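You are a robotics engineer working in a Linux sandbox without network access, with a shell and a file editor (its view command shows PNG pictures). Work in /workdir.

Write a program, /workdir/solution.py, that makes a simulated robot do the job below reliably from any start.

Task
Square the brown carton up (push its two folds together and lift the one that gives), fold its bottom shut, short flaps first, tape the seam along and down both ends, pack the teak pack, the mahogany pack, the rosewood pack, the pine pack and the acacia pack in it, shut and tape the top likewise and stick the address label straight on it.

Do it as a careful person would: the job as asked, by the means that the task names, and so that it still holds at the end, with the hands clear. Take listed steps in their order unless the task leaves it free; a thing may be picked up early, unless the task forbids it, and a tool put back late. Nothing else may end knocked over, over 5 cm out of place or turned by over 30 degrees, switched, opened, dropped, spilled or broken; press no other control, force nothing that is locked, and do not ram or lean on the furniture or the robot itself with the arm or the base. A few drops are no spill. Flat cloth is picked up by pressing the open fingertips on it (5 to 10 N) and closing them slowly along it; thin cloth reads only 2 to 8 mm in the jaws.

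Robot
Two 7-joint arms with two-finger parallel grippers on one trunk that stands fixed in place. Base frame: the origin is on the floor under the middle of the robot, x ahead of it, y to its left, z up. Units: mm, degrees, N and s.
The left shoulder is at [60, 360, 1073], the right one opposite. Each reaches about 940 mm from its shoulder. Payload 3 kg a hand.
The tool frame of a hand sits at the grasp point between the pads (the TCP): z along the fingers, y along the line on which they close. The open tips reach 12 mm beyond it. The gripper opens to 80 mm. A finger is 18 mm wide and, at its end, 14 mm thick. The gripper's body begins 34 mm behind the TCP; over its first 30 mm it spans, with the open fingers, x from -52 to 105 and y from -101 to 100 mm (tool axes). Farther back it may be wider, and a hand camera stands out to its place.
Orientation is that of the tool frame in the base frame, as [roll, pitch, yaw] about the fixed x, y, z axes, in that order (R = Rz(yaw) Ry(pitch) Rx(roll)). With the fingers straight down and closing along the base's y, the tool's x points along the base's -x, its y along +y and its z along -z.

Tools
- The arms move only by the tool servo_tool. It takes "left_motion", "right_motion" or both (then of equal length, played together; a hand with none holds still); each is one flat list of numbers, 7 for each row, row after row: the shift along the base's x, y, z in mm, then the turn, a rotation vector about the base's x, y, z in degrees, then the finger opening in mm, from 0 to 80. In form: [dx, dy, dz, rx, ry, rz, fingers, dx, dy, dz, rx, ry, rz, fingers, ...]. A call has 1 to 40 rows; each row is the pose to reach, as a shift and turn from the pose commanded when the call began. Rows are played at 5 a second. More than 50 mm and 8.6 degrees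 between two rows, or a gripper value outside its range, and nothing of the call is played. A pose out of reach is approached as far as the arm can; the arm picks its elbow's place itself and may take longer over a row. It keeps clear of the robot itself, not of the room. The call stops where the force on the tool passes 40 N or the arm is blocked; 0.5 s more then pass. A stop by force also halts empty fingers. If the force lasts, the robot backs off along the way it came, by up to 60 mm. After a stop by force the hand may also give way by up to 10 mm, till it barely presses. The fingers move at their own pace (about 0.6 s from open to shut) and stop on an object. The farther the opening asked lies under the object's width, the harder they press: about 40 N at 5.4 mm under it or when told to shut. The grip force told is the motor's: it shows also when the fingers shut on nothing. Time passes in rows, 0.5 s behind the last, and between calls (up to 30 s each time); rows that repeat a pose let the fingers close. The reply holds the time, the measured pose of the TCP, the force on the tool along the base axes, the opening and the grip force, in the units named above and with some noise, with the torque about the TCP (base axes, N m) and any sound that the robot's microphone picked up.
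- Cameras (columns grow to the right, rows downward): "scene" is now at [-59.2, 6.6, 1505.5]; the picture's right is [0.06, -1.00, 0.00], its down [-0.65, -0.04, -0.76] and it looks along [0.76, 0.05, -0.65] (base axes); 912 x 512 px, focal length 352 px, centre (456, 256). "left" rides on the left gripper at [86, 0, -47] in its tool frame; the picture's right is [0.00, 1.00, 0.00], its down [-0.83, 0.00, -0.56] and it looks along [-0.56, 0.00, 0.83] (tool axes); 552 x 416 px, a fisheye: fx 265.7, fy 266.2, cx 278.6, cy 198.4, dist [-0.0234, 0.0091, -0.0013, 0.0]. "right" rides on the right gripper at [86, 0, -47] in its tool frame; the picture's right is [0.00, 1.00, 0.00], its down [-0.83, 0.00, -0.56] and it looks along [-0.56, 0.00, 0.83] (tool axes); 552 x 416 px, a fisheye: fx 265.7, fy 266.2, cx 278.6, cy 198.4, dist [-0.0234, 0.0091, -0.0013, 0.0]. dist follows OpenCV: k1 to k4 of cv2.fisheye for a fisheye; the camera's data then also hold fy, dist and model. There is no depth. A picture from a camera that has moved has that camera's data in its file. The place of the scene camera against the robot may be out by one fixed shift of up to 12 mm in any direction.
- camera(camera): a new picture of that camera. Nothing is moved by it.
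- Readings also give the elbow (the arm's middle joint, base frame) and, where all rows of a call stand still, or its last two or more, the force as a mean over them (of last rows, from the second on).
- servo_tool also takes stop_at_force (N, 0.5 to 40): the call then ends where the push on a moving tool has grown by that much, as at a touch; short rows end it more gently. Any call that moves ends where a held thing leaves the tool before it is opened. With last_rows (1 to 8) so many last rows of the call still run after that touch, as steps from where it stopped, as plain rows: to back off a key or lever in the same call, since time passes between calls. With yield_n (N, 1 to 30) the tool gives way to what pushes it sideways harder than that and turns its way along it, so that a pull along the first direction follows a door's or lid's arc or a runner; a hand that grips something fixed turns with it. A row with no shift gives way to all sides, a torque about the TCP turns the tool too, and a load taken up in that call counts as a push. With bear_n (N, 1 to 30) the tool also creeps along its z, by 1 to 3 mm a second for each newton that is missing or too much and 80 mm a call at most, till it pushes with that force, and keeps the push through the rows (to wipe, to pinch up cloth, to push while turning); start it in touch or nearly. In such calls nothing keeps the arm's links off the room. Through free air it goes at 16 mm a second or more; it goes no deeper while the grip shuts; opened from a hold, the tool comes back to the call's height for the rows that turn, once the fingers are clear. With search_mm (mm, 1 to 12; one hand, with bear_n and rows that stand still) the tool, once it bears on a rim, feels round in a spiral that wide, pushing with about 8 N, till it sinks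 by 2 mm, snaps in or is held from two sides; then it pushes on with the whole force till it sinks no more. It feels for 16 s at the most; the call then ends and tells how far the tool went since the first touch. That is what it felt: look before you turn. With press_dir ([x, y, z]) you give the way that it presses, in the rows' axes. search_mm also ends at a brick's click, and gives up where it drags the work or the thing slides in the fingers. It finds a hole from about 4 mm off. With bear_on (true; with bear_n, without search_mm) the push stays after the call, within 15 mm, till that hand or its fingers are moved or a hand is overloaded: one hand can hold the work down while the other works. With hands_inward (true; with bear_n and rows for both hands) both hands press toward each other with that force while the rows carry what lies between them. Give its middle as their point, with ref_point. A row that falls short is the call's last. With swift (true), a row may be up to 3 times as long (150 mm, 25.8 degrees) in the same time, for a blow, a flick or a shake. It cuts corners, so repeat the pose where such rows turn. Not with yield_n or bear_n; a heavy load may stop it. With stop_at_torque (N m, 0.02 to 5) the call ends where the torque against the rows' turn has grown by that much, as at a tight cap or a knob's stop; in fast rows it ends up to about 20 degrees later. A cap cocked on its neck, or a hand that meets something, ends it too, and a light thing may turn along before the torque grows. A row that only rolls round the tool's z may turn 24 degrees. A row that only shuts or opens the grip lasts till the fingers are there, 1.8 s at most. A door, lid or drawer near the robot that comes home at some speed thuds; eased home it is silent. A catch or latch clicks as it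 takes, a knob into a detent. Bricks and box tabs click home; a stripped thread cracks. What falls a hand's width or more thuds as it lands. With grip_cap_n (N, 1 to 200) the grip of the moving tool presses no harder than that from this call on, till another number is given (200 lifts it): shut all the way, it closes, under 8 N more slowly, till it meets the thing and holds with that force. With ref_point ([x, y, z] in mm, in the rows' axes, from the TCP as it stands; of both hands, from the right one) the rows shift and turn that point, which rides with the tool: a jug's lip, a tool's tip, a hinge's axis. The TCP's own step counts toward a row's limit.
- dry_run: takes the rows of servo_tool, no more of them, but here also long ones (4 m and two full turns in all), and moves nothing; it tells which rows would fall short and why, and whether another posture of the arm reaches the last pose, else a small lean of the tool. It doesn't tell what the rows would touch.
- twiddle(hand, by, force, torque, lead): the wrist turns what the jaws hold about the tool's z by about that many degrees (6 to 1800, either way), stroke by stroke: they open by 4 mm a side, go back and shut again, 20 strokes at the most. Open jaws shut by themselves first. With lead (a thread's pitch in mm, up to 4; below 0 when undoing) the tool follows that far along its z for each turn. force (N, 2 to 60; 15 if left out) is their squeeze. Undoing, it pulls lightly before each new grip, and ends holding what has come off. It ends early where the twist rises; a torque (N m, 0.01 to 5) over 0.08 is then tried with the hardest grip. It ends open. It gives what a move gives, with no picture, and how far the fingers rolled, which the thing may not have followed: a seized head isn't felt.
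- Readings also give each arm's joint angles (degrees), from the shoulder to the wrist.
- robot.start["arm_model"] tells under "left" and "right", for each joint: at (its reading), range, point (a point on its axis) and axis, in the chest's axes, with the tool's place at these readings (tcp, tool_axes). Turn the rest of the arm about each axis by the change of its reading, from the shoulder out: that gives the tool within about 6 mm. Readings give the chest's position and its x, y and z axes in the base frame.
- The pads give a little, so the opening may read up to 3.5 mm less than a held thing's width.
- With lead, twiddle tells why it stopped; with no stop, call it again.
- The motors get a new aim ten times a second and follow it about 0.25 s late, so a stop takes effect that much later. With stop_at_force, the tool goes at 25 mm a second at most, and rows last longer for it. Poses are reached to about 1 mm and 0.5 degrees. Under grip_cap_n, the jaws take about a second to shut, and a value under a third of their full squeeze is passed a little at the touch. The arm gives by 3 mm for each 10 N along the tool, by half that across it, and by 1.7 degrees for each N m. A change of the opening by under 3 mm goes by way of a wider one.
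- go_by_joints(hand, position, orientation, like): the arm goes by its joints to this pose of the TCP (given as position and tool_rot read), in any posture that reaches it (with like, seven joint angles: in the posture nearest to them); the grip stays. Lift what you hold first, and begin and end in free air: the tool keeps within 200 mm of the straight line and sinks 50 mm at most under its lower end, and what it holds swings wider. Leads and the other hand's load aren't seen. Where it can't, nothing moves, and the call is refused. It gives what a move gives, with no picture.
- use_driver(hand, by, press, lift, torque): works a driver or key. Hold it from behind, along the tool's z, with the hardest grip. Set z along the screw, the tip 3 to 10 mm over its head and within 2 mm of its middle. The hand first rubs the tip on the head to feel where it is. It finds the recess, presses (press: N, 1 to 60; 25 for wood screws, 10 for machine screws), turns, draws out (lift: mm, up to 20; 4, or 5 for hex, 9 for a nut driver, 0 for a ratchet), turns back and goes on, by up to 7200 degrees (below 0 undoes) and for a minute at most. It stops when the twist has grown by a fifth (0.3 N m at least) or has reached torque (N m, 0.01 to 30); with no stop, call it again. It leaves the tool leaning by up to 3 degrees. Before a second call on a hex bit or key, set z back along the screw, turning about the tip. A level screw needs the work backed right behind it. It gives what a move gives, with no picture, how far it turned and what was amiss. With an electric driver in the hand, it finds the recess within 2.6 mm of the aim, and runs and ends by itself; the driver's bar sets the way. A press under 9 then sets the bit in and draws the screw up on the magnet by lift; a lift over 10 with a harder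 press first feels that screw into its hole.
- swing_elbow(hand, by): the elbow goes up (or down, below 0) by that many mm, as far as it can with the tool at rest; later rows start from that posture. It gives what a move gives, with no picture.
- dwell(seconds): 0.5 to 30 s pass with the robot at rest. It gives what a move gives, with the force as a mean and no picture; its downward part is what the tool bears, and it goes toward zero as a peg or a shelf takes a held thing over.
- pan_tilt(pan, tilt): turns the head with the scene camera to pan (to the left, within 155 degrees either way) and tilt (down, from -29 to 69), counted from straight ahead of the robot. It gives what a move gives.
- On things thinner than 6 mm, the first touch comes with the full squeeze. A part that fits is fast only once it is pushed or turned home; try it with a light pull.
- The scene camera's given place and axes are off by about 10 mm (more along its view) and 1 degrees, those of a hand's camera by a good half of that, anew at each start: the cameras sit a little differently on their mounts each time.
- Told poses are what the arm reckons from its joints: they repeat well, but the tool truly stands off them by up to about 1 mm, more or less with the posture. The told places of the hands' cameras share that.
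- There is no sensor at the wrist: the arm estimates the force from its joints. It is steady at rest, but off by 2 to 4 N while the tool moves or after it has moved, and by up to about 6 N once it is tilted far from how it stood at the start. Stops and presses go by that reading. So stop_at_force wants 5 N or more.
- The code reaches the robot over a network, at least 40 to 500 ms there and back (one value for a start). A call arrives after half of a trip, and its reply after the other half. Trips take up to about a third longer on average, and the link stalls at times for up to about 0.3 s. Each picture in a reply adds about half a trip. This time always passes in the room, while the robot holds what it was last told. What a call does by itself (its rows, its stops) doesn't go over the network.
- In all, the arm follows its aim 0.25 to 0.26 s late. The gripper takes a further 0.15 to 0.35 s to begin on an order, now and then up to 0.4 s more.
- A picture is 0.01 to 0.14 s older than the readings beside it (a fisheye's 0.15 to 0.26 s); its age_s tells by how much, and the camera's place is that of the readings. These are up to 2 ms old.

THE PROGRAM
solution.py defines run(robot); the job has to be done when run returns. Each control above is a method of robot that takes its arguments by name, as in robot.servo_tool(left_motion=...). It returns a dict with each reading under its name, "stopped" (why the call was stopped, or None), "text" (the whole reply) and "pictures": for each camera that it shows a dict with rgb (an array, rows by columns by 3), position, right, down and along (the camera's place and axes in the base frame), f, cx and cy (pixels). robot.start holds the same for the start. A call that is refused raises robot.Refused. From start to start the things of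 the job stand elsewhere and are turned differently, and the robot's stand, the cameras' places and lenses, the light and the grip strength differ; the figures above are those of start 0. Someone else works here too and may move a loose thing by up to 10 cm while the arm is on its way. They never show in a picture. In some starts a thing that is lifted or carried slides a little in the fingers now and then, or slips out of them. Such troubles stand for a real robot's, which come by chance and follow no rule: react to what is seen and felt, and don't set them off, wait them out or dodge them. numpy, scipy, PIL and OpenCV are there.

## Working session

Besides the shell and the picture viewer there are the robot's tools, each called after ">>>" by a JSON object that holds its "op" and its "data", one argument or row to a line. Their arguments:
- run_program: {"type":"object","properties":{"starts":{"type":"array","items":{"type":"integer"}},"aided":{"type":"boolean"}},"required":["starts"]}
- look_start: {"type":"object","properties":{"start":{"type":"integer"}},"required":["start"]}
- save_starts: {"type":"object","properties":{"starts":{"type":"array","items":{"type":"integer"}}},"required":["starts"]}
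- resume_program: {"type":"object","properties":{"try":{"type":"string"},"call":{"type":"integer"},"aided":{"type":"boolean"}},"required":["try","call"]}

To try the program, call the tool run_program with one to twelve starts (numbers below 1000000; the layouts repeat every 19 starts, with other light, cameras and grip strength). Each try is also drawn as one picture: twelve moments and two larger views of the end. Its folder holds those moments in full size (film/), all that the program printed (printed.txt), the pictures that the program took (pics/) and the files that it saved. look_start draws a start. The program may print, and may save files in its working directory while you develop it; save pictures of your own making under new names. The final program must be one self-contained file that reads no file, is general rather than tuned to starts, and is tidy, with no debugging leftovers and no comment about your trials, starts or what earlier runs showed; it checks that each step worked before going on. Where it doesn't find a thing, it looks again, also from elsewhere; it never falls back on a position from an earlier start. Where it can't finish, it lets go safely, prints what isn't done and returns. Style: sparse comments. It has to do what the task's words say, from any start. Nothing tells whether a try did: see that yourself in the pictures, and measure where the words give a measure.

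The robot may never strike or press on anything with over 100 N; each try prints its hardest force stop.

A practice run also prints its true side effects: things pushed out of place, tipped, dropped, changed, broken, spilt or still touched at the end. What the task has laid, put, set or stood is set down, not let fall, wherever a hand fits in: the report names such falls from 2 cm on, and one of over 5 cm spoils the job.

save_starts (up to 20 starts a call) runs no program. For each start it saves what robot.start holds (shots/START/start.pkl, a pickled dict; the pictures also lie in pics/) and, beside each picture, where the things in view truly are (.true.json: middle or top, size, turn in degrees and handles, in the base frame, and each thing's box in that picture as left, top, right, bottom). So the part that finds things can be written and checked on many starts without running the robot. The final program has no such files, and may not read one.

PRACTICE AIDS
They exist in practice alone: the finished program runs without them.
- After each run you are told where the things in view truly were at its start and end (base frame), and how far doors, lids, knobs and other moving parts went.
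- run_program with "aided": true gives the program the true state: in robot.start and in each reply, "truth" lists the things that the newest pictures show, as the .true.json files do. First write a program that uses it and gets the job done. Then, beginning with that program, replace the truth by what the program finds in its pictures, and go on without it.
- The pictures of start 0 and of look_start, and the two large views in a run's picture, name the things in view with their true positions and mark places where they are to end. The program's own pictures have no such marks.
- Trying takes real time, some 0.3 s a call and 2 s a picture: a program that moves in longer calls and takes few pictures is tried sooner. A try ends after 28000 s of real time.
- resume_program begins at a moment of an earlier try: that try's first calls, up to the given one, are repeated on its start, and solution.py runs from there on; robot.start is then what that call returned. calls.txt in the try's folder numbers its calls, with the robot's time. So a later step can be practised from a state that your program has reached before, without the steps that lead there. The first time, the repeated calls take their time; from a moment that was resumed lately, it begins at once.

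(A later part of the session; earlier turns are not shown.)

```bash
cd /workdir/dev; cat p1.py
```

```text
"""Squares a flat carton, tapes its bottom shut, packs five packs, tapes the top shut and labels it."""
import collections
import contextlib
import functools
import itertools

import cv2
import numpy as np
from scipy.optimize import least_squares
from scipy.spatial.transform import Rotation as Rot

X, Y, Z = np.eye(3)
FLAT = X + Y
HANDS = ('left', 'right')
TABLE = 740.
lerp = np.interp
norm = np.linalg.norm


class Trouble(Exception):
    pass


class OutOfReach(Trouble):
    pass


def expect(holds, otherwise):
    if not holds:
        raise Trouble(otherwise)


# Geometry. A pose is (place, axes, finger opening).

def A(*v): return np.array(v, float)
def sin(d): return np.sin(np.radians(d))
def cos(d): return np.cos(np.radians(d))
def unit(v): return v / norm(v)
def rot(axis, deg): return Rot.from_rotvec(unit(axis) * np.radians(deg)).as_matrix()
def angle(Ra, Rb): return np.degrees(Rot.from_matrix(Rb @ Ra.T).magnitude())
def heading(yaw): return A(cos(yaw), sin(yaw), 0)
def bearing(v): return np.degrees(np.arctan2(v[1], v[0]))
def wrap(a, period=360): return (a + period / 2) % period - period / 2
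def ramp(v, lo, hi): return np.clip((v - lo) / (hi - lo), 0, 1)
def shifted(pose, d): return (pose[0] + d, *pose[1:])
def up(pose, h): return shifted(pose, Z * h)
def at_height(pose, z): return up(pose, max(0, z - pose[0][2]))
def turned(pose, c, Q, d=0): return c + d + Q @ (pose[0] - c), Q @ pose[1], pose[2]
def plane(o, u, v, us, vs): return o + np.asarray(us)[None, :, None] * u + np.asarray(vs)[:, None, None] * v


def frame(z, x):
    z = unit(z)
    x = unit(x - z * (x @ z))
    return np.column_stack([x, np.cross(z, x), z])


DOWN = frame(-Z, -X)


def swing_twist(R):
    k = np.cross(-Z, R[:, 2])
    swing = k / (norm(k) + 1e-12) * np.arccos(np.clip(-R[2, 2], -1, 1))
    T = DOWN.T @ Rot.from_rotvec(-swing).as_matrix() @ R
    return swing, bearing(T[:, 0])


def patch(at, yaw, half, shift=(0, 0), radius=0):
    """A rectangle on the table, grown by a radius."""
    Q = np.array([[cos(yaw), -sin(yaw)], [sin(yaw), cos(yaw)]])
    return at[:2] + Q @ shift, Q, A(*half), radius


def room(these, those):
    """The least gap between two sets of rectangles."""
    gaps = [1e3]
    for (p, P, h, a), (q, Q, k, b) in itertools.product(these, those):
        C = np.abs(P.T @ Q)
        gaps.append(max(*(np.abs((q - p) @ P) - h - C @ k), *(np.abs((q - p) @ Q) - k - C.T @ h)) - a - b)
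    return min(gaps)


# The robot

SAFE = 1080.
PARK = {'left': (A(430, 470, 1100), DOWN, 80), 'right': (A(430, -470, 1100), DOWN, 80)}


class Bot:
    def __init__(self, robot):
        self.robot, self.last = robot, dict(robot.start)
        self.aim = {h: (self.pos(h), self.ori(h), 80) for h in HANDS}
        self.shoulder = {h: self.last['chest position'] + A(*self.last['arm_model'][h]['point'][0]) @ np.array(self.last['chest axes'])
                         for h in HANDS}
        self.sounds, self.pictures = [], {}
        self.mount, self.card = {}, {}
        self.stopped = set()

    def pos(self, h): return A(*self.last[h + '_position'])
    def ori(self, h): return Rot.from_euler('xyz', self.last[h + '_tool_rot'], degrees=True).as_matrix()
    def gap(self, h): return self.last[h + '_finger_gap']
    def holds(self, h): return self.aim[h][2] == 0 and self.gap(h) > 10
    def span(self, h, p): return norm((p - self.shoulder[h])[:2])

    def nearer(self, h, p, span):
        return p - unit((p - self.shoulder[h]) * FLAT) * max(0, self.span(h, p) - span)

    def give(self, h):
        """How far the hand is pushed off its aim: about 1.8 N for each mm."""
        return self.pos(h) - self.aim[h][0]

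    def rest(self, h):
        self.aim[h] = self.pos(h), self.ori(h), self.aim[h][2]

    def take(self, reply):
        self.last.update(reply)
        for line in reply['text'].split('\n'):
            if line.startswith('heard:'):
                self.sounds += line[6:].replace(',', ' ').split()
        return reply

    def roll(self, h, pose):
        """The last joint's angle at a pose, with the elbow up."""
        p, R = pose[:2]
        z, S = R[:, 2], self.shoulder[h]
        fore = unit(p - S - 100 * Z)
        for _ in range(3):
            side = unit(fore - z * (fore @ z))
            to = p - 207 * z - 88 * side - S
            d = unit(to)
            a = np.degrees(np.arccos(np.clip((to @ to + 393 ** 2 - 327 ** 2) / (786 * norm(to)), -1, 1))) - 12
            fore = d * cos(a) - unit(Z - d * d[2]) * sin(a)
        return wrap(bearing(side @ R * A(-1, 1, 1)) * (1 if h == 'right' else -1) + 45) - 45

    def between(self, h, a, b):
        """Poses from a to b as a function of 0..1, the wrist rolling the way its range allows; and the turn's size."""
        size = angle(a[1], b[1])
        if size < 40:
            v = Rot.from_matrix(b[1] @ a[1].T).as_rotvec()
            return lambda t: (a[0] + (b[0] - a[0]) * t, Rot.from_rotvec(v * t).as_matrix() @ a[1], b[2]), size
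        (sa, ta), (sb, tb) = swing_twist(a[1]), swing_twist(b[1])
        roll = (self.roll(h, b) - self.roll(h, a)) * (1 if h == 'right' else -1)
        twist = roll + wrap(tb - ta - roll)

        def at(t):
            return a[0] + (b[0] - a[0]) * t, Rot.from_rotvec(sa + (sb - sa) * t).as_matrix() @ DOWN @ rot(Z, ta + twist * t), b[2]
        return at, 12 * max(angle(at(i / 12)[1], at((i + 1) / 12)[1]) for i in range(12))

    def go(self, left=None, right=None, step=45., turn=8.2, hold=0, **options):
        """Takes each hand through its list of poses; what a pose leaves out stays as it is."""
        ways = {h: w if isinstance(w, list) else [w] for h, w in zip(HANDS, (left, right)) if w is not None}
        now = {h: self.aim[h] for h in ways}
        rows = {h: [] for h in ways}
        for k in range(max(map(len, ways.values()))):
            legs, n = {}, 1
            for h, w in ways.items():
                to = tuple(c if v is None else v for v, c in zip((*w[min(k, len(w) - 1)], None, None), now[h]))
                legs[h], size = self.between(h, now[h], to)
                n = max(n, int(np.ceil(max(norm(to[0] - now[h][0]) / step, size / turn) - 1e-6)))
                now[h] = to
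            for h in ways:
                rows[h] += [legs[h]((i + 1) / n) for i in range(n)]
        self.play({h: r + r[-1:] * hold for h, r in rows.items()}, **options)

    def play(self, rows, **options):
        self.pictures = {}
        for i in range(0, len(next(iter(rows.values()))), 40):
            motion = {}
            for h, r in rows.items():
                p0, R0, _ = self.aim[h]
                motion[h + '_motion'] = [float(v) for p, R, g in r[i:i + 40]
                                         for v in (*(p - p0), *Rot.from_matrix(R @ R0.T).as_rotvec(degrees=True), g)]
            reply = self.take(self.robot.servo_tool(**motion, **options))
            self.aim.update({h: r[i:i + 40][-1] for h, r in rows.items()})
            if reply['stopped'] or 'as far as the arm can' in reply['text']:
                for h in HANDS if reply['stopped'] else rows:
                    self.rest(h)
                    self.stopped.add(h)
                raise Trouble(reply['stopped']) if reply['stopped'] else OutOfReach('a pose is out of reach')

    def mv(self, h, *way, **options):
        self.go(**{h: list(way)}, **options)

    def both(self, pairs, **options):
        self.go(*map(list, zip(*pairs)), **options)

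    def grip(self, h, opening, hold=1):
        self.mv(h, (None, None, opening), hold=hold)

    def elbows_up(self, hands):
        for h in hands:
            with contextlib.suppress(self.robot.Refused):
                self.take(self.robot.swing_elbow(hand=h, by=300))

    def reach(self, z, **poses):
        """Brings hands up to a height, across with the elbows up, and down to their poses."""
        if any(self.aim[h][0][2] < z - 5 for h in poses):
            with contextlib.suppress(OutOfReach):
                self.go(**{h: at_height(self.aim[h], z) for h in poses})
        self.elbows_up([h for h, p in poses.items() if angle(self.aim[h][1], p[1]) > 60])
        self.go(**{h: at_height(p, z) for h, p in poses.items()})
        self.elbows_up(poses)
        for h in self.stopped & set(poses):  # After a stop, only free air shows what the robot takes for its aim.
            self.rest(h)
            self.stopped.remove(h)
        if any(p[0][2] < z for p in poses.values()):
            self.go(**poses)

    def park(self, *hands):
        poses = {h: PARK[h] for h in hands or HANDS if norm(self.aim[h][0] - PARK[h][0]) > 5}
        if poses:
            self.reach(1030, **poses)

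    def shoot(self, camera):
        if camera not in self.pictures:
            picture = self.take(self.robot.camera(camera=camera))['pictures'][camera]
            self.pictures[camera] = Cam(picture, self.mount.get(camera, np.zeros(6)), self.card.get(camera))
        return self.pictures[camera]
```

```bash
cd /workdir/dev; cat p2.py
```

```text
# Seeing

SAG = 1.5


class Cam:
    """A picture with its camera; fix corrects the mount in its own axes (mm, degrees), card is the carton's colour in it."""

    def __init__(self, pic, fix=np.zeros(6), card=None):
        self.pic, self.rgb, self.card = pic, pic['rgb'], card
        R = np.column_stack([pic['right'], pic['down'], pic['along']])
        self.eye = pic['position'] + R @ fix[:3] - Z * SAG
        self.R = R @ Rot.from_rotvec(fix[3:], degrees=True).as_matrix()
        self.f, self.c = A(pic['f'], pic.get('fy', pic['f'])), A(pic['cx'], pic['cy'])
        self.dist = pic['dist'] if pic.get('model') == 'fisheye' else None

    def clear(self):
        """Where the picture isn't taken up by the lens's rim or the open fingers."""
        h, w = self.rgb.shape[:2]
        u, v = np.meshgrid(np.arange(w) - self.c[0], np.arange(h) - self.c[1])
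        return (np.hypot(u, v) < 268) & (v < 170) & ((v < 78) | (np.abs(u) < 45) | (np.abs(u) > 215)) | (self.dist is None)

    def tint(self):
        """Log brightness, red over green and green over blue, all against the carton's."""
        r, g, b = np.moveaxis(np.log((cv2.GaussianBlur(self.rgb.astype(np.float32), (0, 0), .6) + 8) / (self.card + 8)), 2, 0)
        return (r + g + b) / 3, r - g, g - b

    def like(self, colour):
        return COLOURS[colour](*self.tint)

    def bend(self, t):
        return t * np.polyval([*self.dist[::-1], 1], t * t)

    def px(self, P):
        q = (P - self.eye) @ self.R
        if self.dist is None:
            return q[..., :2] / np.maximum(q[..., 2:], 1e-6) * self.f + self.c
        r = np.hypot(q[..., :1], q[..., 1:2]) + 1e-9
        return q[..., :2] / r * self.bend(np.arctan2(r, q[..., 2:])) * self.f + self.c

    def on(self, uv, z):
        m = (uv - self.c) / self.f
        r = np.hypot(m[..., :1], m[..., 1:]) + 1e-9
        t = np.arctan(r) if self.dist is None else r
        for _ in range(0 if self.dist is None else 5):
            t = t + r - self.bend(t)
        ray = np.concatenate([m / r * np.sin(t), np.cos(t)], -1) @ self.R.T
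        return self.eye + ray * (z - self.eye[2]) / ray[..., 2:]

    def at(self, image, P):
        """The image's values at these points of the room; NaN where they are out of view."""
        uv = self.px(P).astype(np.float32)
        uv = uv.reshape(-1, *uv.shape[-2:])
        image = np.where(self.clear if image.ndim == 2 else self.clear[..., None], image, np.nan).astype(np.float32)
        return cv2.remap(image, uv, None, cv2.INTER_LINEAR, borderValue=(np.nan,) * 4).reshape(P.shape[:-1] + image.shape[2:])


def eye_pose(eye, yaw, tilt, roll=0):
    """The hand's pose for its camera at eye; with no tilt the fingers point down and it looks 34 degrees ahead."""
    R = rot(Z, yaw) @ DOWN @ rot(X, roll) @ rot(Y, tilt)
    return eye - R @ A(86, 0, -47), R, 80


def mount_error(pics):
    """From pictures taken while the camera turned on the spot: the correction under which they agree on the table."""
    fix, level, res = np.zeros(6), TABLE + 25, 1.2
    grid = plane(A(560, pics[0]['position'][1], level), X, Y, np.arange(-20, 340, res), np.arange(-270, 270, res))
    for reach_px in (16, 5):
        cams = [Cam(p, fix) for p in pics]
        maps = [c.at(cv2.GaussianBlur(np.sqrt(c.rgb.mean(2)), (0, 0), .7), grid) for c in cams]
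        pairs, m = [], 11 + reach_px
        for i, j in itertools.combinations(range(len(pics)), 2):
            mask = cv2.erode(np.isfinite(maps[i] + maps[j]).astype(np.uint8), np.ones((2 * m + 3,) * 2), borderValue=0)
            corners = cv2.goodFeaturesToTrack(np.nan_to_num(maps[i]), 60, .01, 12, mask=mask, blockSize=7)
            found = []
            for u, v in [] if corners is None else corners[:, 0].astype(int):
                fit = cv2.matchTemplate(maps[j][v - m:v + m + 1, u - m:u + m + 1], maps[i][v - 11:v + 12, u - 11:u + 12], cv2.TM_CCOEFF_NORMED)
                _, peak, _, (a, b) = cv2.minMaxLoc(fit)
                if peak > .85 and 0 < min(a, b) and max(a, b) < 2 * reach_px:
                    near = fit[b - 1:b + 2, a - 1:a + 2].astype(float)
                    gv, gu = np.gradient(near)
                    cross = (gu[2, 1] - gu[0, 1]) / 2
                    H = np.array([[np.diff(near[1], 2)[0], cross], [cross, np.diff(near[:, 1], 2)[0]]])
                    if np.linalg.eigvalsh(H)[1] < -.01:
                        d = A(a, b) - reach_px - np.linalg.solve(H, [gu[1, 1], gv[1, 1]])
                        found.append((cams[i].px(grid[v, u]), cams[j].px(grid[v, u] + A(*d, 0) * res)))
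            if found:
                pairs.append((i, j, np.array(found)))

        def misfit(x):
            cs = [Cam(p, x) for p in pics]
            return np.concatenate([(cs[i].on(uv[:, 0], level) - cs[j].on(uv[:, 1], level))[:, :2].ravel() for i, j, uv in pairs] + [x / A(10, 10, 10, 1, 1, 1)])

        out = least_squares(misfit, fix, loss='soft_l1', f_scale=.5, x_scale=A(1, 1, 1, .1, .1, .1))
        fix = out.x
    expect(len(out.fun) > 120 and np.median(np.abs(out.fun)) < 1, "a hand camera's pictures don't agree")
    return fix


def colour_of(cams, points, share):
    """The colour at these points; share picks it by brightness."""
    seen = np.vstack([c.at(c.rgb, points).reshape(-1, 3) for c in cams])
    seen = seen[np.argsort(seen.sum(1))][:np.isfinite(seen[:, 0]).sum()]
    return np.median(seen[int(len(seen) * (share - .2)):int(len(seen) * (share + .2))], 0)


def card_by_table(cams, y):
    """A first guess at the carton's colour, from the dark table's."""
    return (colour_of(cams, plane(A(570, y, TABLE), X, Y, range(0, 320, 5), range(-450, 450, 5)), .3) + 8) * A(2.6, 2.3, 1.8) - 8


def brightened(cam, fix, card_at):
    """A picture of the carton's dim inside, with the card at these points as its measure of colour."""
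    card = colour_of([cam], card_at, .4)
    gain = np.float32(90 / card.mean())
    return Cam({**cam.pic, 'rgb': cv2.GaussianBlur(cam.rgb * gain, (0, 0), 1)}, fix, card * gain)


def hue(a0, b0, spread, least):
    return lambda l, a, b: np.exp(-((a - a0) ** 2 + (b - b0) ** 2) / (2 * spread ** 2)) * ramp(l, least - .35, least)


COLOURS = {
    'brown': lambda l, a, b: ramp(.5 * a + .87 * b, -.2, -.07) * ramp(b - a, -.4, -.2),
    'red': lambda l, a, b: ramp(a - b, .4, .75),
    'white': hue(-.19, -.26, .1, -.05),
    'pale': lambda l, a, b: ramp(.5 * a + .87 * b, -.08, -.2) * ramp(l, -.45, -.1),
    'teak': hue(.15, .26, .11, -.8), 'mahogany': hue(.46, .02, .14, -1), 'rosewood': hue(.19, -.38, .13, -1.2),
    'pine': hue(-.11, -.04, .06, -.1), 'acacia': hue(-.01, .05, .065, -.4),
    'dim white': lambda l, a, b: ramp(.5 * a + .87 * b, -.1, -.2) * ramp(a, .05, -.05) * ramp(l, -.1, .2),
    'dim teak': lambda l, a, b: ramp(b + .24 * l, .16, .28) * ramp(a + .14 * l, .42, .3) * ramp(b, .12, .2),
    'dim mahogany': lambda l, a, b: ramp(a + .14 * l, .25, .4) * ramp(b + .24 * l, -.35, -.2),
    'dim rosewood': lambda l, a, b: ramp(b + .24 * l, -.2, -.35),
    **dict.fromkeys(('dim pine', 'dim acacia'), lambda l, a, b: ramp(b + .24 * l, .05, .12) * ramp(l, 0, .3) * ramp(b, .24, .14)),
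}


class Part:
    """A block or disc of one colour in its thing's axes, given by sections: their heights above the table and sideways shifts."""

    def __init__(self, colour, at, size, heights, shifts=0, disc=False, solid=False):
        self.colour, self.at, self.half, self.disc = colour, A(*at), A(*size) / 2, disc
        self.sections = [A(0, shift, TABLE + z) for z, shift in np.broadcast(heights, shifts)]
        ring = [heading(t)[:2] for t in range(0, 360, 15)] if disc else itertools.product((-1, 1), repeat=2)
        self.corners = np.array([A(*(self.at + self.half * k), 0) + section for k in ring for section in self.sections + [Z * TABLE] * solid])

    def depth(self, u, v):
        """How far points lie within a section."""
        u, v = np.abs(u - self.at[0]), np.abs(v - self.at[1])
        return self.half[0] - np.hypot(u, v) if self.disc else np.minimum(self.half[0] - u, self.half[1] - v)

    def outline(self, eye):
        """Points of the outline as seen from the eye, and the edge's outward direction at each."""
        rays = self.corners - eye
        hull = self.corners[cv2.convexHull((rays[:, :2] / rays[:, 2:]).astype(np.float32), returnPoints=False)[:, 0]]
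        points, outs = [], []
        for p, q in zip(hull, np.roll(hull, -1, 0)):
            out = unit(np.cross(q - p, p - eye))
            for point in np.linspace(p, q, int(norm(q - p) / 7) + 2)[1:-1]:
                points.append(point)
                outs.append(out * np.sign(out @ (p - self.corners.mean(0))))
        return np.array(points), np.array(outs)


def search(cams, parts, at, within, yaws, res=3.):
    """The place and turn at which every part's sections best show its colour; and how well, up to 1."""
    n = int(max(norm(np.abs(p.at) + p.half) + np.abs(p.sections)[:, 1].max() for p in parts) / res) + 6
    xs, ys = (np.arange(-int(w / res) - n, int(w / res) + n + 1) * res for w in np.broadcast_to(within, 2))
    maps = [[np.dstack([c.at(c.like(p.colour), plane(A(at[0], at[1], s[2]), X, Y, xs, ys)) for c in cams]) for s in p.sections] for p in parts]

    @functools.cache
    def hull(k, shifts):
        seen = np.min([np.roll(m, shift, (1, 0)) for m, shift in zip(maps[k], shifts)], 0)
        count = np.isfinite(seen).sum(2)
        return np.where(count, np.nansum(seen, 2) / np.maximum(count, 1), .3).astype(np.float32)

    u, v = np.meshgrid(*[np.arange(-n, n + 1) * res] * 2)
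    top = (-1, None, None)
    for yaw in yaws:
        scores = []
        for k, p in enumerate(parts):
            d = p.depth(u * cos(yaw) + v * sin(yaw), v * cos(yaw) - u * sin(yaw))
            inside, ring = (d > 1) & (d < 30), (d < -1) & (d > -14)
            shifts = tuple((round(s[1] * sin(yaw) / res), round(-s[1] * cos(yaw) / res)) for s in p.sections)
            scores.append(cv2.matchTemplate(hull(k, shifts), (inside / inside.sum() - ring / ring.sum()).astype(np.float32), cv2.TM_CCORR))
        _, score, _, (i, j) = cv2.minMaxLoc((np.min(scores, 0) + np.mean(scores, 0)) / 2)
        top = max(top, (score, A(at[0] + xs[i + n], at[1] + ys[j + n], TABLE), yaw), key=lambda b: b[0])
    return top


def refine(cams, parts, at, yaw):
    """Draws the parts' outlines onto the edges in the pictures; also tells the share of the outline that fits."""
    maps = [(c, p, np.dstack([cv2.GaussianBlur(c.rgb.astype(np.float32), (0, 0), .7), c.like(p.colour)])) for c in cams for p in parts]
    for within in (9, 5, 3):
        Q, steps = rot(Z, yaw), np.arange(-2 * within - 6, 2 * within + 7) / 2
        rows, total = [], 0
        for c, p, image in maps:
            points, outs = (v @ Q.T for v in p.outline((c.eye - at * FLAT) @ Q))
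            pixel = norm(points + at * FLAT - c.eye, axis=1) / c.f[0]
            across = c.at(image, (points + at * FLAT)[:, None] + outs[:, None] * (pixel[:, None] * steps)[..., None])
            for point, out, size, line in zip(points, outs, pixel, across):
                if np.isfinite(line).all():
                    total += 1
                    slope, fall = norm(line[2:, :3] - line[:-2, :3], axis=1), line[:-12, 3] - line[12:, 3]
                    k = np.argmax(slope[5:-5] * fall)
                    if fall[k] > .35:
                        weight = np.maximum(slope[k + 3:k + 8] - slope[k + 5] / 2, 1e-6)
                        rows.append(A(*out[:2], np.cross(point, out)[2] * np.pi / 180, weight @ steps[k + 4:k + 9] / weight.sum() * size) / size)
        if len(rows) < 12:
            return at, yaw, 0.
        rows = np.array(rows)
        fit = least_squares(lambda x: np.r_[rows[:, :3] @ x - rows[:, 3], x / 10], np.zeros(3), loss='cauchy', f_scale=within / 5)
        at, yaw = at + A(*fit.x[:2], 0), yaw + fit.x[2]
    return at, yaw, (np.abs(fit.fun[:-3]) < 1.5).sum() / total


Look = collections.namedtuple('Look', 'shapes yaws least')
Found = collections.namedtuple('Found', 'at yaw shape score')


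def find(cams, look, at, within):
    """A thing's place on the table, its turn and which of its shapes it has; or None."""
    rough = sorted(((*search(cams, parts, at, within, look.yaws), shape) for shape, parts in look.shapes.items()), key=lambda r: -r[0])
    top, found = .35, None
    for score, at, yaw, shape in rough[:3]:
        if score > max(look.least, rough[0][0] - .12):
            at, yaw, fit = refine(cams, look.shapes[shape], at, yaw)
            if fit > top:
                top, found = fit, Found(at, yaw, shape, score)
    return found


def find_any(cams, looks, at, within):
    return next(filter(None, (find(cams, look, at, within) for look in looks)), None)


def best(finds):
    return max(filter(None, finds), key=lambda found: found.score, default=None)
```

```bash
cd /workdir/dev; sed -n 1,380p p3.py
```

```text
# The things

WOODS = ('teak', 'mahogany', 'rosewood', 'pine', 'acacia')
LONG, WIDE, CARD = 121.5, 87., 1.75
BASE = LONG + CARD, WIDE + CARD
BOTTOM_UP, UPRIGHT = 183., 98.2
PACK, FLOOR, FEEDER, HUB = 28., 3.5, 75., 54.5
LABEL = 114.6, 76.6
STANDING = {'on edge': 46, 'on end': 96, 'propped': 48}


def banded(wood, width, height, light='', solid=True):
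    return [Part(light + colour, (u, 0), (size, width), height, solid=solid) for colour, u, size in ((wood, -35.5, 25), ('white', 0, 47), (wood, 35.5, 25))]


LOOKS = {
    'tape gun': Look({'lying': [Part('red', (-89, -17.5), (130, 22), (16, 42)), Part('red', (35.5, 9.5), (76, 76), HUB, disc=True)]}, range(-180, 180, 5), .5),
    'label': Look({'fed': [Part('white', (0, 0), LABEL, FEEDER)]}, range(-90, 90, 5), .62),
    **{wood: Look({'lying': banded(wood, 46, PACK)}, range(-90, 90, 8), .4) for wood in WOODS},
}
FALLEN = {
    'tape gun': [LOOKS['tape gun'], Look({'flipped': [Part('red', (-98, 17.5), (112, 22), (8, 30)), Part('red', (35, -36), (52, 18), 52)]}, range(-180, 180, 5), .55)],
    **{wood: [Look({'lying': banded(wood, 46, PACK), 'on edge': banded(wood, PACK, 46), 'propped': banded(wood, 46, 48, solid=False)}, range(-90, 90, 8), .4),
              Look({'on end': [Part(wood, (0, 0), (46, PACK), (72, 96))]}, range(-90, 90, 8), .55)] for wood in WOODS},
}
PACKED = {wood: Look({top: banded(wood, 46 if top % PACK == 0 else PACK, FLOOR + top, 'dim ', False) for top in (PACK, 46, 2 * PACK, 3 * PACK)},
                     range(-90, 90, 8), .5) for wood in WOODS}


def lying(*angles):
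    """The unfolded carton on its side, opened by so many degrees."""
    return Look({t: [Part('brown', (0, 0), (273, 240 - 6 * cos(t) + 7 * sin(t)), A(.5, 7, 0, 7) + 170 * sin(t) * A(0, 0, 1, 1), 85 * cos(t) * A(1, 1, -1, -1))]
                 for t in angles}, range(-48, 49, 3), .35)


def footprint(name, at, yaw, shape='lying', *_):
    if name == 'tape gun':
        k = 1 if shape == 'lying' else -1
        return [patch(at, yaw, (0, 0), (36, 11 * k), 56), patch(at, yaw, (48, 42), (106, -22 * k)), patch(at, yaw, (72, 12), (-84, -17 * k))]
    return [patch(at, yaw, (71, 60), (14, 0)) if name == 'label' else patch(at, yaw, (48, 23))]


def on_gun(gun, u, v, z):
    return gun.at + rot(Z, gun.yaw) @ A(u, v if gun.shape == 'lying' else -v, z)


class Box:
    """A standing carton: its middle on the table, s along the seam, n across it, its upper creases at rim."""

    def __init__(self, c, yaw, hinge):
        self.c, self.yaw, self.hinge = A(c[0], c[1], TABLE), yaw, hinge
        self.s, self.n = heading(yaw), heading(yaw - 90)
        self.rim = self.c + Z * hinge
        self.top = self.rim + Z * 5.3
        self.base = [patch(self.c, yaw, BASE)]

    def facing(self, yaw):
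        return Box(self.c, yaw + wrap(self.yaw - yaw, 180), self.hinge)


def seam_hold(box, h):
    """A fingertip on each long flap, at the seam's near end."""
    R = frame(-Z * cos(35) - box.s * sin(35), box.s)
    return box.top + box.s * 95 + Z * h - R @ A(9, 0, 12), R, 80


def side_hold(box, h, out=0):
    R = frame(-Z * cos(40) - box.n * sin(40), box.n)
    return box.top + box.n * (58 + out) - box.s * 10 + Z * h - R @ A(9, 0, 12), R, 60


def at_fold(tip, e, side, tilt, ahead, opening):
    R = frame(-Z * cos(tilt) - side * e * sin(tilt), side * e)
    return tip + np.cross(e, Z) * ahead - R @ A(-9, 0, 12), R, opening


def gun_grip(u, w, at, opening=0):
    """The hand on the gun's handle, pitched so that the handle's end bears on the camera and can't sag."""
    return at, frame(np.cross(u, w) * cos(19) + u * sin(19), -u), opening


def gun_pick(gun):
    return gun_grip(heading(gun.yaw), heading(gun.yaw - 90), on_gun(gun, -38, -17, 29), 50)


def label_grip(tip, u, pitch, side, skew, opening=0):
    R = frame(u * cos(pitch) - Z * sin(pitch), side * np.cross(Z, u)) @ rot(Y, skew)
    return tip - R[:, 2] * 12, R, opening


# The job

INWARD = {'left': -1, 'right': 1}
NEAR = 780.
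SEAM = 184.


class Job:
    def __init__(self, robot):
        self.b = Bot(robot)
        self.seen, self.lifted, self.packed, self.middle = {}, set(), [], 0.
        self.carton = self.box = self.place = self.gun_home = self.strip_begun = None

    def steps(self):
        def seal(end, bend):
            return [(f"fold the {end}'s short flaps", self.fold_short, *bend),
                    ('turn the carton', self.swing, SEAM - 180),
                    (f"fold the {end}'s long flaps", self.fold_long),
                    (f"tape the {end}'s seam and one end", self.tape, True),
                    ('turn the carton round', self.spin, SEAM + 180),
                    (f"tape the {end}'s other end", self.tape, False)]

        return [('find the things', self.take_stock),
                ('square the carton', self.square),
                ('stand it bottom up', self.stand_up),
                *seal('bottom', (160, 0, 4)),
                ('turn the carton', self.spin, 270),
                ('lay it on its side', self.lay_down),
                ('stand it upright', self.set_upright),
                *[(f'pack the {wood} pack', self.pack, wood) for wood in WOODS],
                ('bring the carton to the middle', self.centre),
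                *seal('top', (141, 9, 25)),
                ('stick the label on', self.label),
                ('put the tape gun back', self.tidy)]

    def attempt(self, step, *arguments):
        """Tries a step a few times; tells what went wrong last, or None."""
        for _ in range(4):
            try:
                return step(*arguments)
            except (Trouble, self.b.robot.Refused) as trouble:
                why = str(trouble)
                self.withdraw()
        return why

    def withdraw(self):
        """Sets down what the hands hold and brings them up clear."""
        b = self.b
        quietly = contextlib.suppress(Trouble, b.robot.Refused)
        apart = (b.aim['left'][0] - b.aim['right'][0]) * FLAT
        if norm(apart) < 330 and all(b.aim[h][2] for h in HANDS):
            with quietly:
                b.go(*[shifted(b.aim[h], unit(apart) * k * 18) for h, k in zip(HANDS, (1, -1))], step=10)
        for h in HANDS:
            with quietly:
                if b.holds(h):
                    b.mv(h, up(b.aim[h], TABLE + 24 - b.aim[h][0][2]), stop_at_force=10)
            with quietly:
                if b.aim[h][2] == 0:
                    b.grip(h, 58)
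            with quietly:
                b.mv(h, at_height(b.aim[h], 1030), step=25)
        with quietly:
            b.park()

    # Finding

    def take_stock(self):
        """Calibrates the hands' cameras, takes the carton as the measure of colour and finds everything."""
        b = self.b
        b.park()
        scene = b.shoot('scene')
        scene.card = card_by_table([scene], 0)
        flat = find([scene], lying(2), A(720, 0), (170, 450))
        self.middle = flat.at[1] + 25 if flat else 0.
        pics = {h: [] for h in HANDS}
        for yaw, *lean in ((0, 2), (0, 48), (70, 28), (0, 28, 25), (0, 28, -25), (-70, 28)):
            b.go(*[eye_pose(A(610, self.middle + k * 290, 1070), yaw * k, *lean) for k in (1, -1)], hold=1)
            for h in HANDS:
                pics[h].append(b.shoot(h).pic)

        def cams(h): return [Cam(p, b.mount[h], b.card.get(h)) for p in pics[h]]

        for h in HANDS:
            b.mount[h] = mount_error(pics[h])
            b.card[h] = card_by_table(cams(h), self.middle)
        flat = find(cams('left') + cams('right'), lying(2), A(720, self.middle), (170, 300))
        expect(flat, 'the flat carton is nowhere to be seen')
        self.carton = flat.at
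        for h in HANDS:
            b.card[h] = colour_of(cams(h), plane(flat.at + Z * 10, heading(flat.yaw), heading(flat.yaw + 90), range(-110, 111, 5), range(-170, 171, 5)), .7)
        views = {h: cams(h) for h in HANDS}
        for name, look in LOOKS.items():
            found = best(find(views[h], look, A(755, self.middle + k * 330), (215, 390)) for h, k in zip(HANDS, (1, -1)))
            self.seen[name] = found if found and found.score > .55 else self.survey(look)
        self.gun_home = self.seen['tape gun']

    def survey(self, *looks):
        """Searches the whole table from several places."""
        b, found = self.b, None
        for x, y, yaw in ((600, 270, 0), (680, 170, 0), (620, 430, -30)):
            b.reach(SAFE, **{h: eye_pose(b.nearer(h, A(x, self.middle + k * y, 1130), 650), yaw * k, 0) for h, k in zip(HANDS, (1, -1))})
            found = best([found] + [find_any([b.shoot(h)], looks, A(745, self.middle), (235, 720)) for h in HANDS])
            if found and found.score > .55:
                break
        expect(found, 'it is nowhere to be seen')
        return found

    def locate(self, name, hover, z):
        """Looks at a thing from the poses that hover gives for it, till it is where the hands came to see it."""
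        b, looks = self.b, FALLEN[name] if name in self.lifted else [LOOKS[name]]
        for _ in range(5):
            at, yaw, *_ = self.seen[name]
            poses = hover(at, yaw)
            b.reach(z, **poses)
            found = find_any([b.shoot(h) for h in poses], looks, at, 130)
            self.seen[name] = found or self.survey(*looks)
            if found and norm(found.at - at) < 15 and abs(wrap(found.yaw - yaw, 180)) < 15:
                return found
        raise Trouble(f"the {name} can't be made out")

    def see_carton(self, look, at, z):
        """Looks at the carton from both sides, till it is where the hands came to see it."""
        b = self.b
        for _ in range(4):
            eyes = [A(at[0] - 130, at[1] + k * 250, SAFE + 45) for k in (1, -1)]
            poses = {h: eye_pose(eye, bearing(at - eye), -5) for h, eye in zip(HANDS, eyes)}
            if any(norm(b.aim[h][0] - poses[h][0]) > 40 for h in HANDS):
                b.reach(z, **poses)
            found = find([b.shoot(h) for h in HANDS], look, at, 130)
            if found and norm(found.at - at) < 40:
                return found
            at = (found or self.survey(look)).at
        raise Trouble("the carton can't be made out")

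    def see_box(self, half=BASE):
        """Measures the standing carton; its yaw is the one nearest to what was expected."""
        box = self.box
        shapes = {flaps: [Part('brown', (0, 0), 2 * A(*half), (1, box.hinge + flaps))] for flaps in (3, 85)}
        found = self.see_carton(Look(shapes, range(0, 180, 4), .22), box.c, box.rim[2] + 130)
        self.box = Box(found.at, found.yaw, box.hinge).facing(box.yaw)
        return self.box

    def others(self, *but):
        return [p for name, pose in self.seen.items() if name not in but for p in footprint(name, *pose)]

    def choose_place(self, turns=range(0, 180, 20)):
        """The place nearest the robot's middle where the carton has room to turn."""
        gun = self.seen['tape gun']
        others = self.others() + footprint('tape gun', gun.at + self.gun_shift(gun, []), *gun[1:])

        def cost(c):
            free = room([patch(c, turn, BASE) for turn in turns], others)
            return abs(c[1] + 20) / 10 + (675 - c[0]) / 3 + max(0, 30 - free) + 3 * max(0, 12 - free)
        self.place = min((A(x, y, TABLE) for x in (660, 675) for y in range(-170, 171, 10)), key=cost)

    # Setting the carton up

    def square(self):
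        for _ in range(5):
            at, yaw, t, _ = self.see_carton(lying(*range(2, 24, 2), *range(25, 80, 6), *range(80, 101, 4)), self.carton, 960)
            self.carton, e = at, heading(yaw + 90)
            if t > 82:
                return
            if t < 5:
                self.squeeze_folds(at + e * 85 * cos(t), yaw)
            else:
                self.lift_fold(at + e * 85 * cos(t), yaw, t)
        raise Trouble("the carton doesn't stay square")

    def finger_room(self, at, yaw, openings):
        """Where along a fold's wall, and how far apart, the fingers find room."""
        def cost(choice):
            ahead, opening = choice
            return max(0, 15 - room([patch(at, yaw, (opening / 2 + 20, 17), (ahead, 0))], self.others())) + (abs(ahead) - opening) / 20
        return min(((a, g) for g in openings for a in range(-36, 37, 6) if abs(a) + g / 2 < 38), key=cost)

    def squeeze_folds(self, o, yaw):
        """Pushes the folds together till the right one rises; o is the middle of the wall that lies on the table."""
        b, e = self.b, heading(yaw + 90)
        left, right = self.finger_room(o + e * 143, yaw, (2, 30, 60)), self.finger_room(o - e * 302, yaw, (2, 30))

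        def hands(t, pre, right_pre=None):
            shift, tilt = 170 * (cos(2) - cos(t)), lerp(t, [40, 66], [5, 22])
            return (at_fold(o + e * (120 + 3.5 * sin(t) - shift - pre) + Z * (1.3 + 18 * sin(tilt) + 2.5 * ramp(t, 22, 38)), e, 1, tilt, *left),
                    at_fold(o + e * (-121.5 - 170 * cos(t) - shift + (pre if right_pre is None else right_pre)) + Z * (170 * sin(t) - 1), e, -1, -12, *right))

        b.reach(900, **{h: up(p, 60) for h, p in zip(HANDS, hands(2, -7))})
        b.go(*hands(2, -7), step=8)
        expect(max(b.give(h)[2] for h in HANDS) < 4, "the fingers don't reach the table")
        b.go(*hands(2, 16), step=4, hold=2)
        expect((b.give('left') - b.give('right')) @ e > 12, "the folds aren't between the hands")
        b.both([hands(t, lerp(t, [4, 10, 22], [16, 9, 3])) for t in (3, 4, 5, 6, 7, 8, 10, 12, *range(15, 67, 3))], hold=1)
        b.robot.dwell(seconds=6)
        b.both([hands(t, lerp(t, [12, 30], [-8, 0]), 0) for t in range(62, 9, -4)] + [[up(p, z) for p in hands(10, -8, -6)] for z in (0, 70)])

    def lift_fold(self, o, yaw, rest):
        """Lifts the right fold far past square, since the card springs back."""
        b, f, e, first = self.b, heading(yaw), heading(yaw + 90), min(rest - 1, 25)
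        fingers = self.finger_room(o + e * 143, yaw, (2, 30, 60))
        ahead, _ = self.finger_room(o - e * (145 + 170 * cos(first)), yaw, [0])

        def foot(t): return -120 - 170 * (cos(first) - cos(min(t, 75)))

        def left(t, pre):
            rise = lerp(t, [25, 75], [0, 12])
            tilt = max(5 + rise, t - 40)
            return at_fold(o + e * (foot(t) + 240 * cos(rise) + 3.5 * sin(t + rise) - pre - 4 * sin(tilt)) + Z * (3 + 240 * sin(rise)), e, 1, tilt, *fingers)

        def corner(at, t, rock, pre, down):
            u, v, wall = e * cos(rock) + Z * sin(rock), Z * cos(rock) - e * sin(rock), t + rock
            R = frame(-v * cos(12) + u * sin(12), -f)
            touch = -3.5 * sin(wall) + (9 - 3.5 * cos(wall)) * .21 if wall < 78 else max((9 * cos(wall) - 3.5) / sin(wall), -9.2)
            return o + f * ahead + e * (at - 170 * cos(t)) + Z * (3.5 + 170 * sin(t)) + u * (touch + pre) - v * (9 + down) - R @ A(0, -30, 12), R, 60

        def right(t, pre=1., down=None):
            return corner(foot(t), t, lerp(t, [25, 75, 88, 100], [0, 12, 12, 0]), pre, lerp(t, [75, 88, 110, 130], [1, 7, 5, 3]) if down is None else down)

        way = [corner(-120, t, 0, -8, 0) for t in np.linspace(rest - 1, first, 1 + int((rest - first) / 4))]
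        b.reach(930, right=up(way[0], 45), left=up(left(first, -8), 40 + 170 * sin(rest)))
        b.mv('right', *way, step=9)
        b.mv('left', up(left(first, -8), 30))
        b.mv('left', left(first, -8), step=8)
        b.go(left(first, 4), right(first, 4), step=6, hold=1)
        expect((b.give('left') - b.give('right')) @ e > 2.5, "the folds aren't between the hands")
        b.both([(left(t, pre), right(t, pre)) for t in np.linspace(first, 88, 28)[1:] for pre in [lerp(t, [6, 12, 25, 80, 92], [4, 6, 3, 2.5, 1])]], hold=1)
        b.go([shifted(b.aim['left'], e * a + Z * z) for a, z in ((0, -15), (8, -20), (25, -15), (50, 30), (150, 160))],
             [right(t) for t in (90, 93, 96, 100, 100)], step=12)
        b.mv('right', *map(right, np.arange(100, 133, 2.5)), hold=2)
        b.robot.dwell(seconds=15)
        off = shifted(right(100, -2, -2), Z * 4 - e * 30)
        b.mv('right', *[right(t, -2, -2) for t in range(130, 100, -5)], off)
        b.mv('right', shifted(off, e * 70), step=8, hold=1)
        b.mv('right', shifted(off, e * 55), shifted(off, e * 55 + Z * 80))
        self.carton = o + e * (foot(90) + 124)

    def roll(self, middle, yaw, grip, to):
        """Takes the carton by its end walls and turns it a quarter away from the robot; middle and to are the walls'."""
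        b, s, n = self.b, heading(yaw), heading(yaw - 90)

        def hands(pre, Q=np.eye(3), d=0):
            poses = []
            for k in (1, -1):
                R = frame(-s * k * cos(25) + n * sin(25), -n)
                poses.append(turned((middle + grip + s * k * (123.5 - pre) - R @ A(9, 0, 12), R, 10), middle, Q, d))
            return poses

        def held():
            expect((b.give('left') - b.give('right')) @ unit(b.pos('left') - b.pos('right')) > 7, "the carton isn't between the hands")

        b.reach(1000, **{h: up(p, 45) for h, p in zip(HANDS, hands(-40))})
        b.go(*hands(-15), step=20)
        b.go(*hands(7), step=6, hold=2)
        held()
        way = []
        for a in (0, 5, 15, 30, 45, 60, 75, 85, 90):
            z = lerp(a, [0, 15, 45, 75, 90], [max(860, middle[2] + 20), 905, 935, max(900, to[2] + 35), to[2] + 15])
            k = ramp(a, 15, 85)
            way.append(hands(7, rot(Z, (90 - yaw) * k) @ rot(s, a), (to - middle) * FLAT * k + Z * (z - middle[2])))
        b.both(way, hold=1)
        held()
        Q = rot(Z, 90 - yaw) @ rot(s, 90)
        b.go(*hands(7, Q, to - middle - Z), step=5, hold=1)
        b.go(*hands(-8, Q, to - middle - Z), step=5)
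        b.go(*[[p, at_height(p, 1000)] for p in hands(-40, Q, to - middle + Z * 30)])

    def stand_up(self):
        at, yaw, _, _ = self.see_carton(lying(88, 92), self.carton, 1000)
        self.choose_place()
        self.roll(at + Z * 88.5, yaw + 90, Z * 67, self.place + Z * 137)
        self.box = Box(self.place, 90, BOTTOM_UP)

    def lay_down(self):
        box = self.see_box().facing(90)
        self.roll(box.c + Z * 135, box.yaw, Z * 21 - box.n * 10, self.place + X * 42 + Z * 88.5)
        self.box = Box(self.place, 90, 2 * WIDE)

    def set_upright(self):
        box = self.see_box((BASE[0], 94.5)).facing(90)
        self.roll(box.c + box.n * 42 + Z * 88.5, box.yaw, Z * 67 - box.n * 35, self.place + Z * 53.3)
        self.box = Box(self.place, 90, UPRIGHT)

    # Turning it

    def swing(self, yaw, to=None):
        """Turns and slides the open carton by its near long flap."""
        b, to = self.b, self.place if to is None else to
        for _ in range(4):
```

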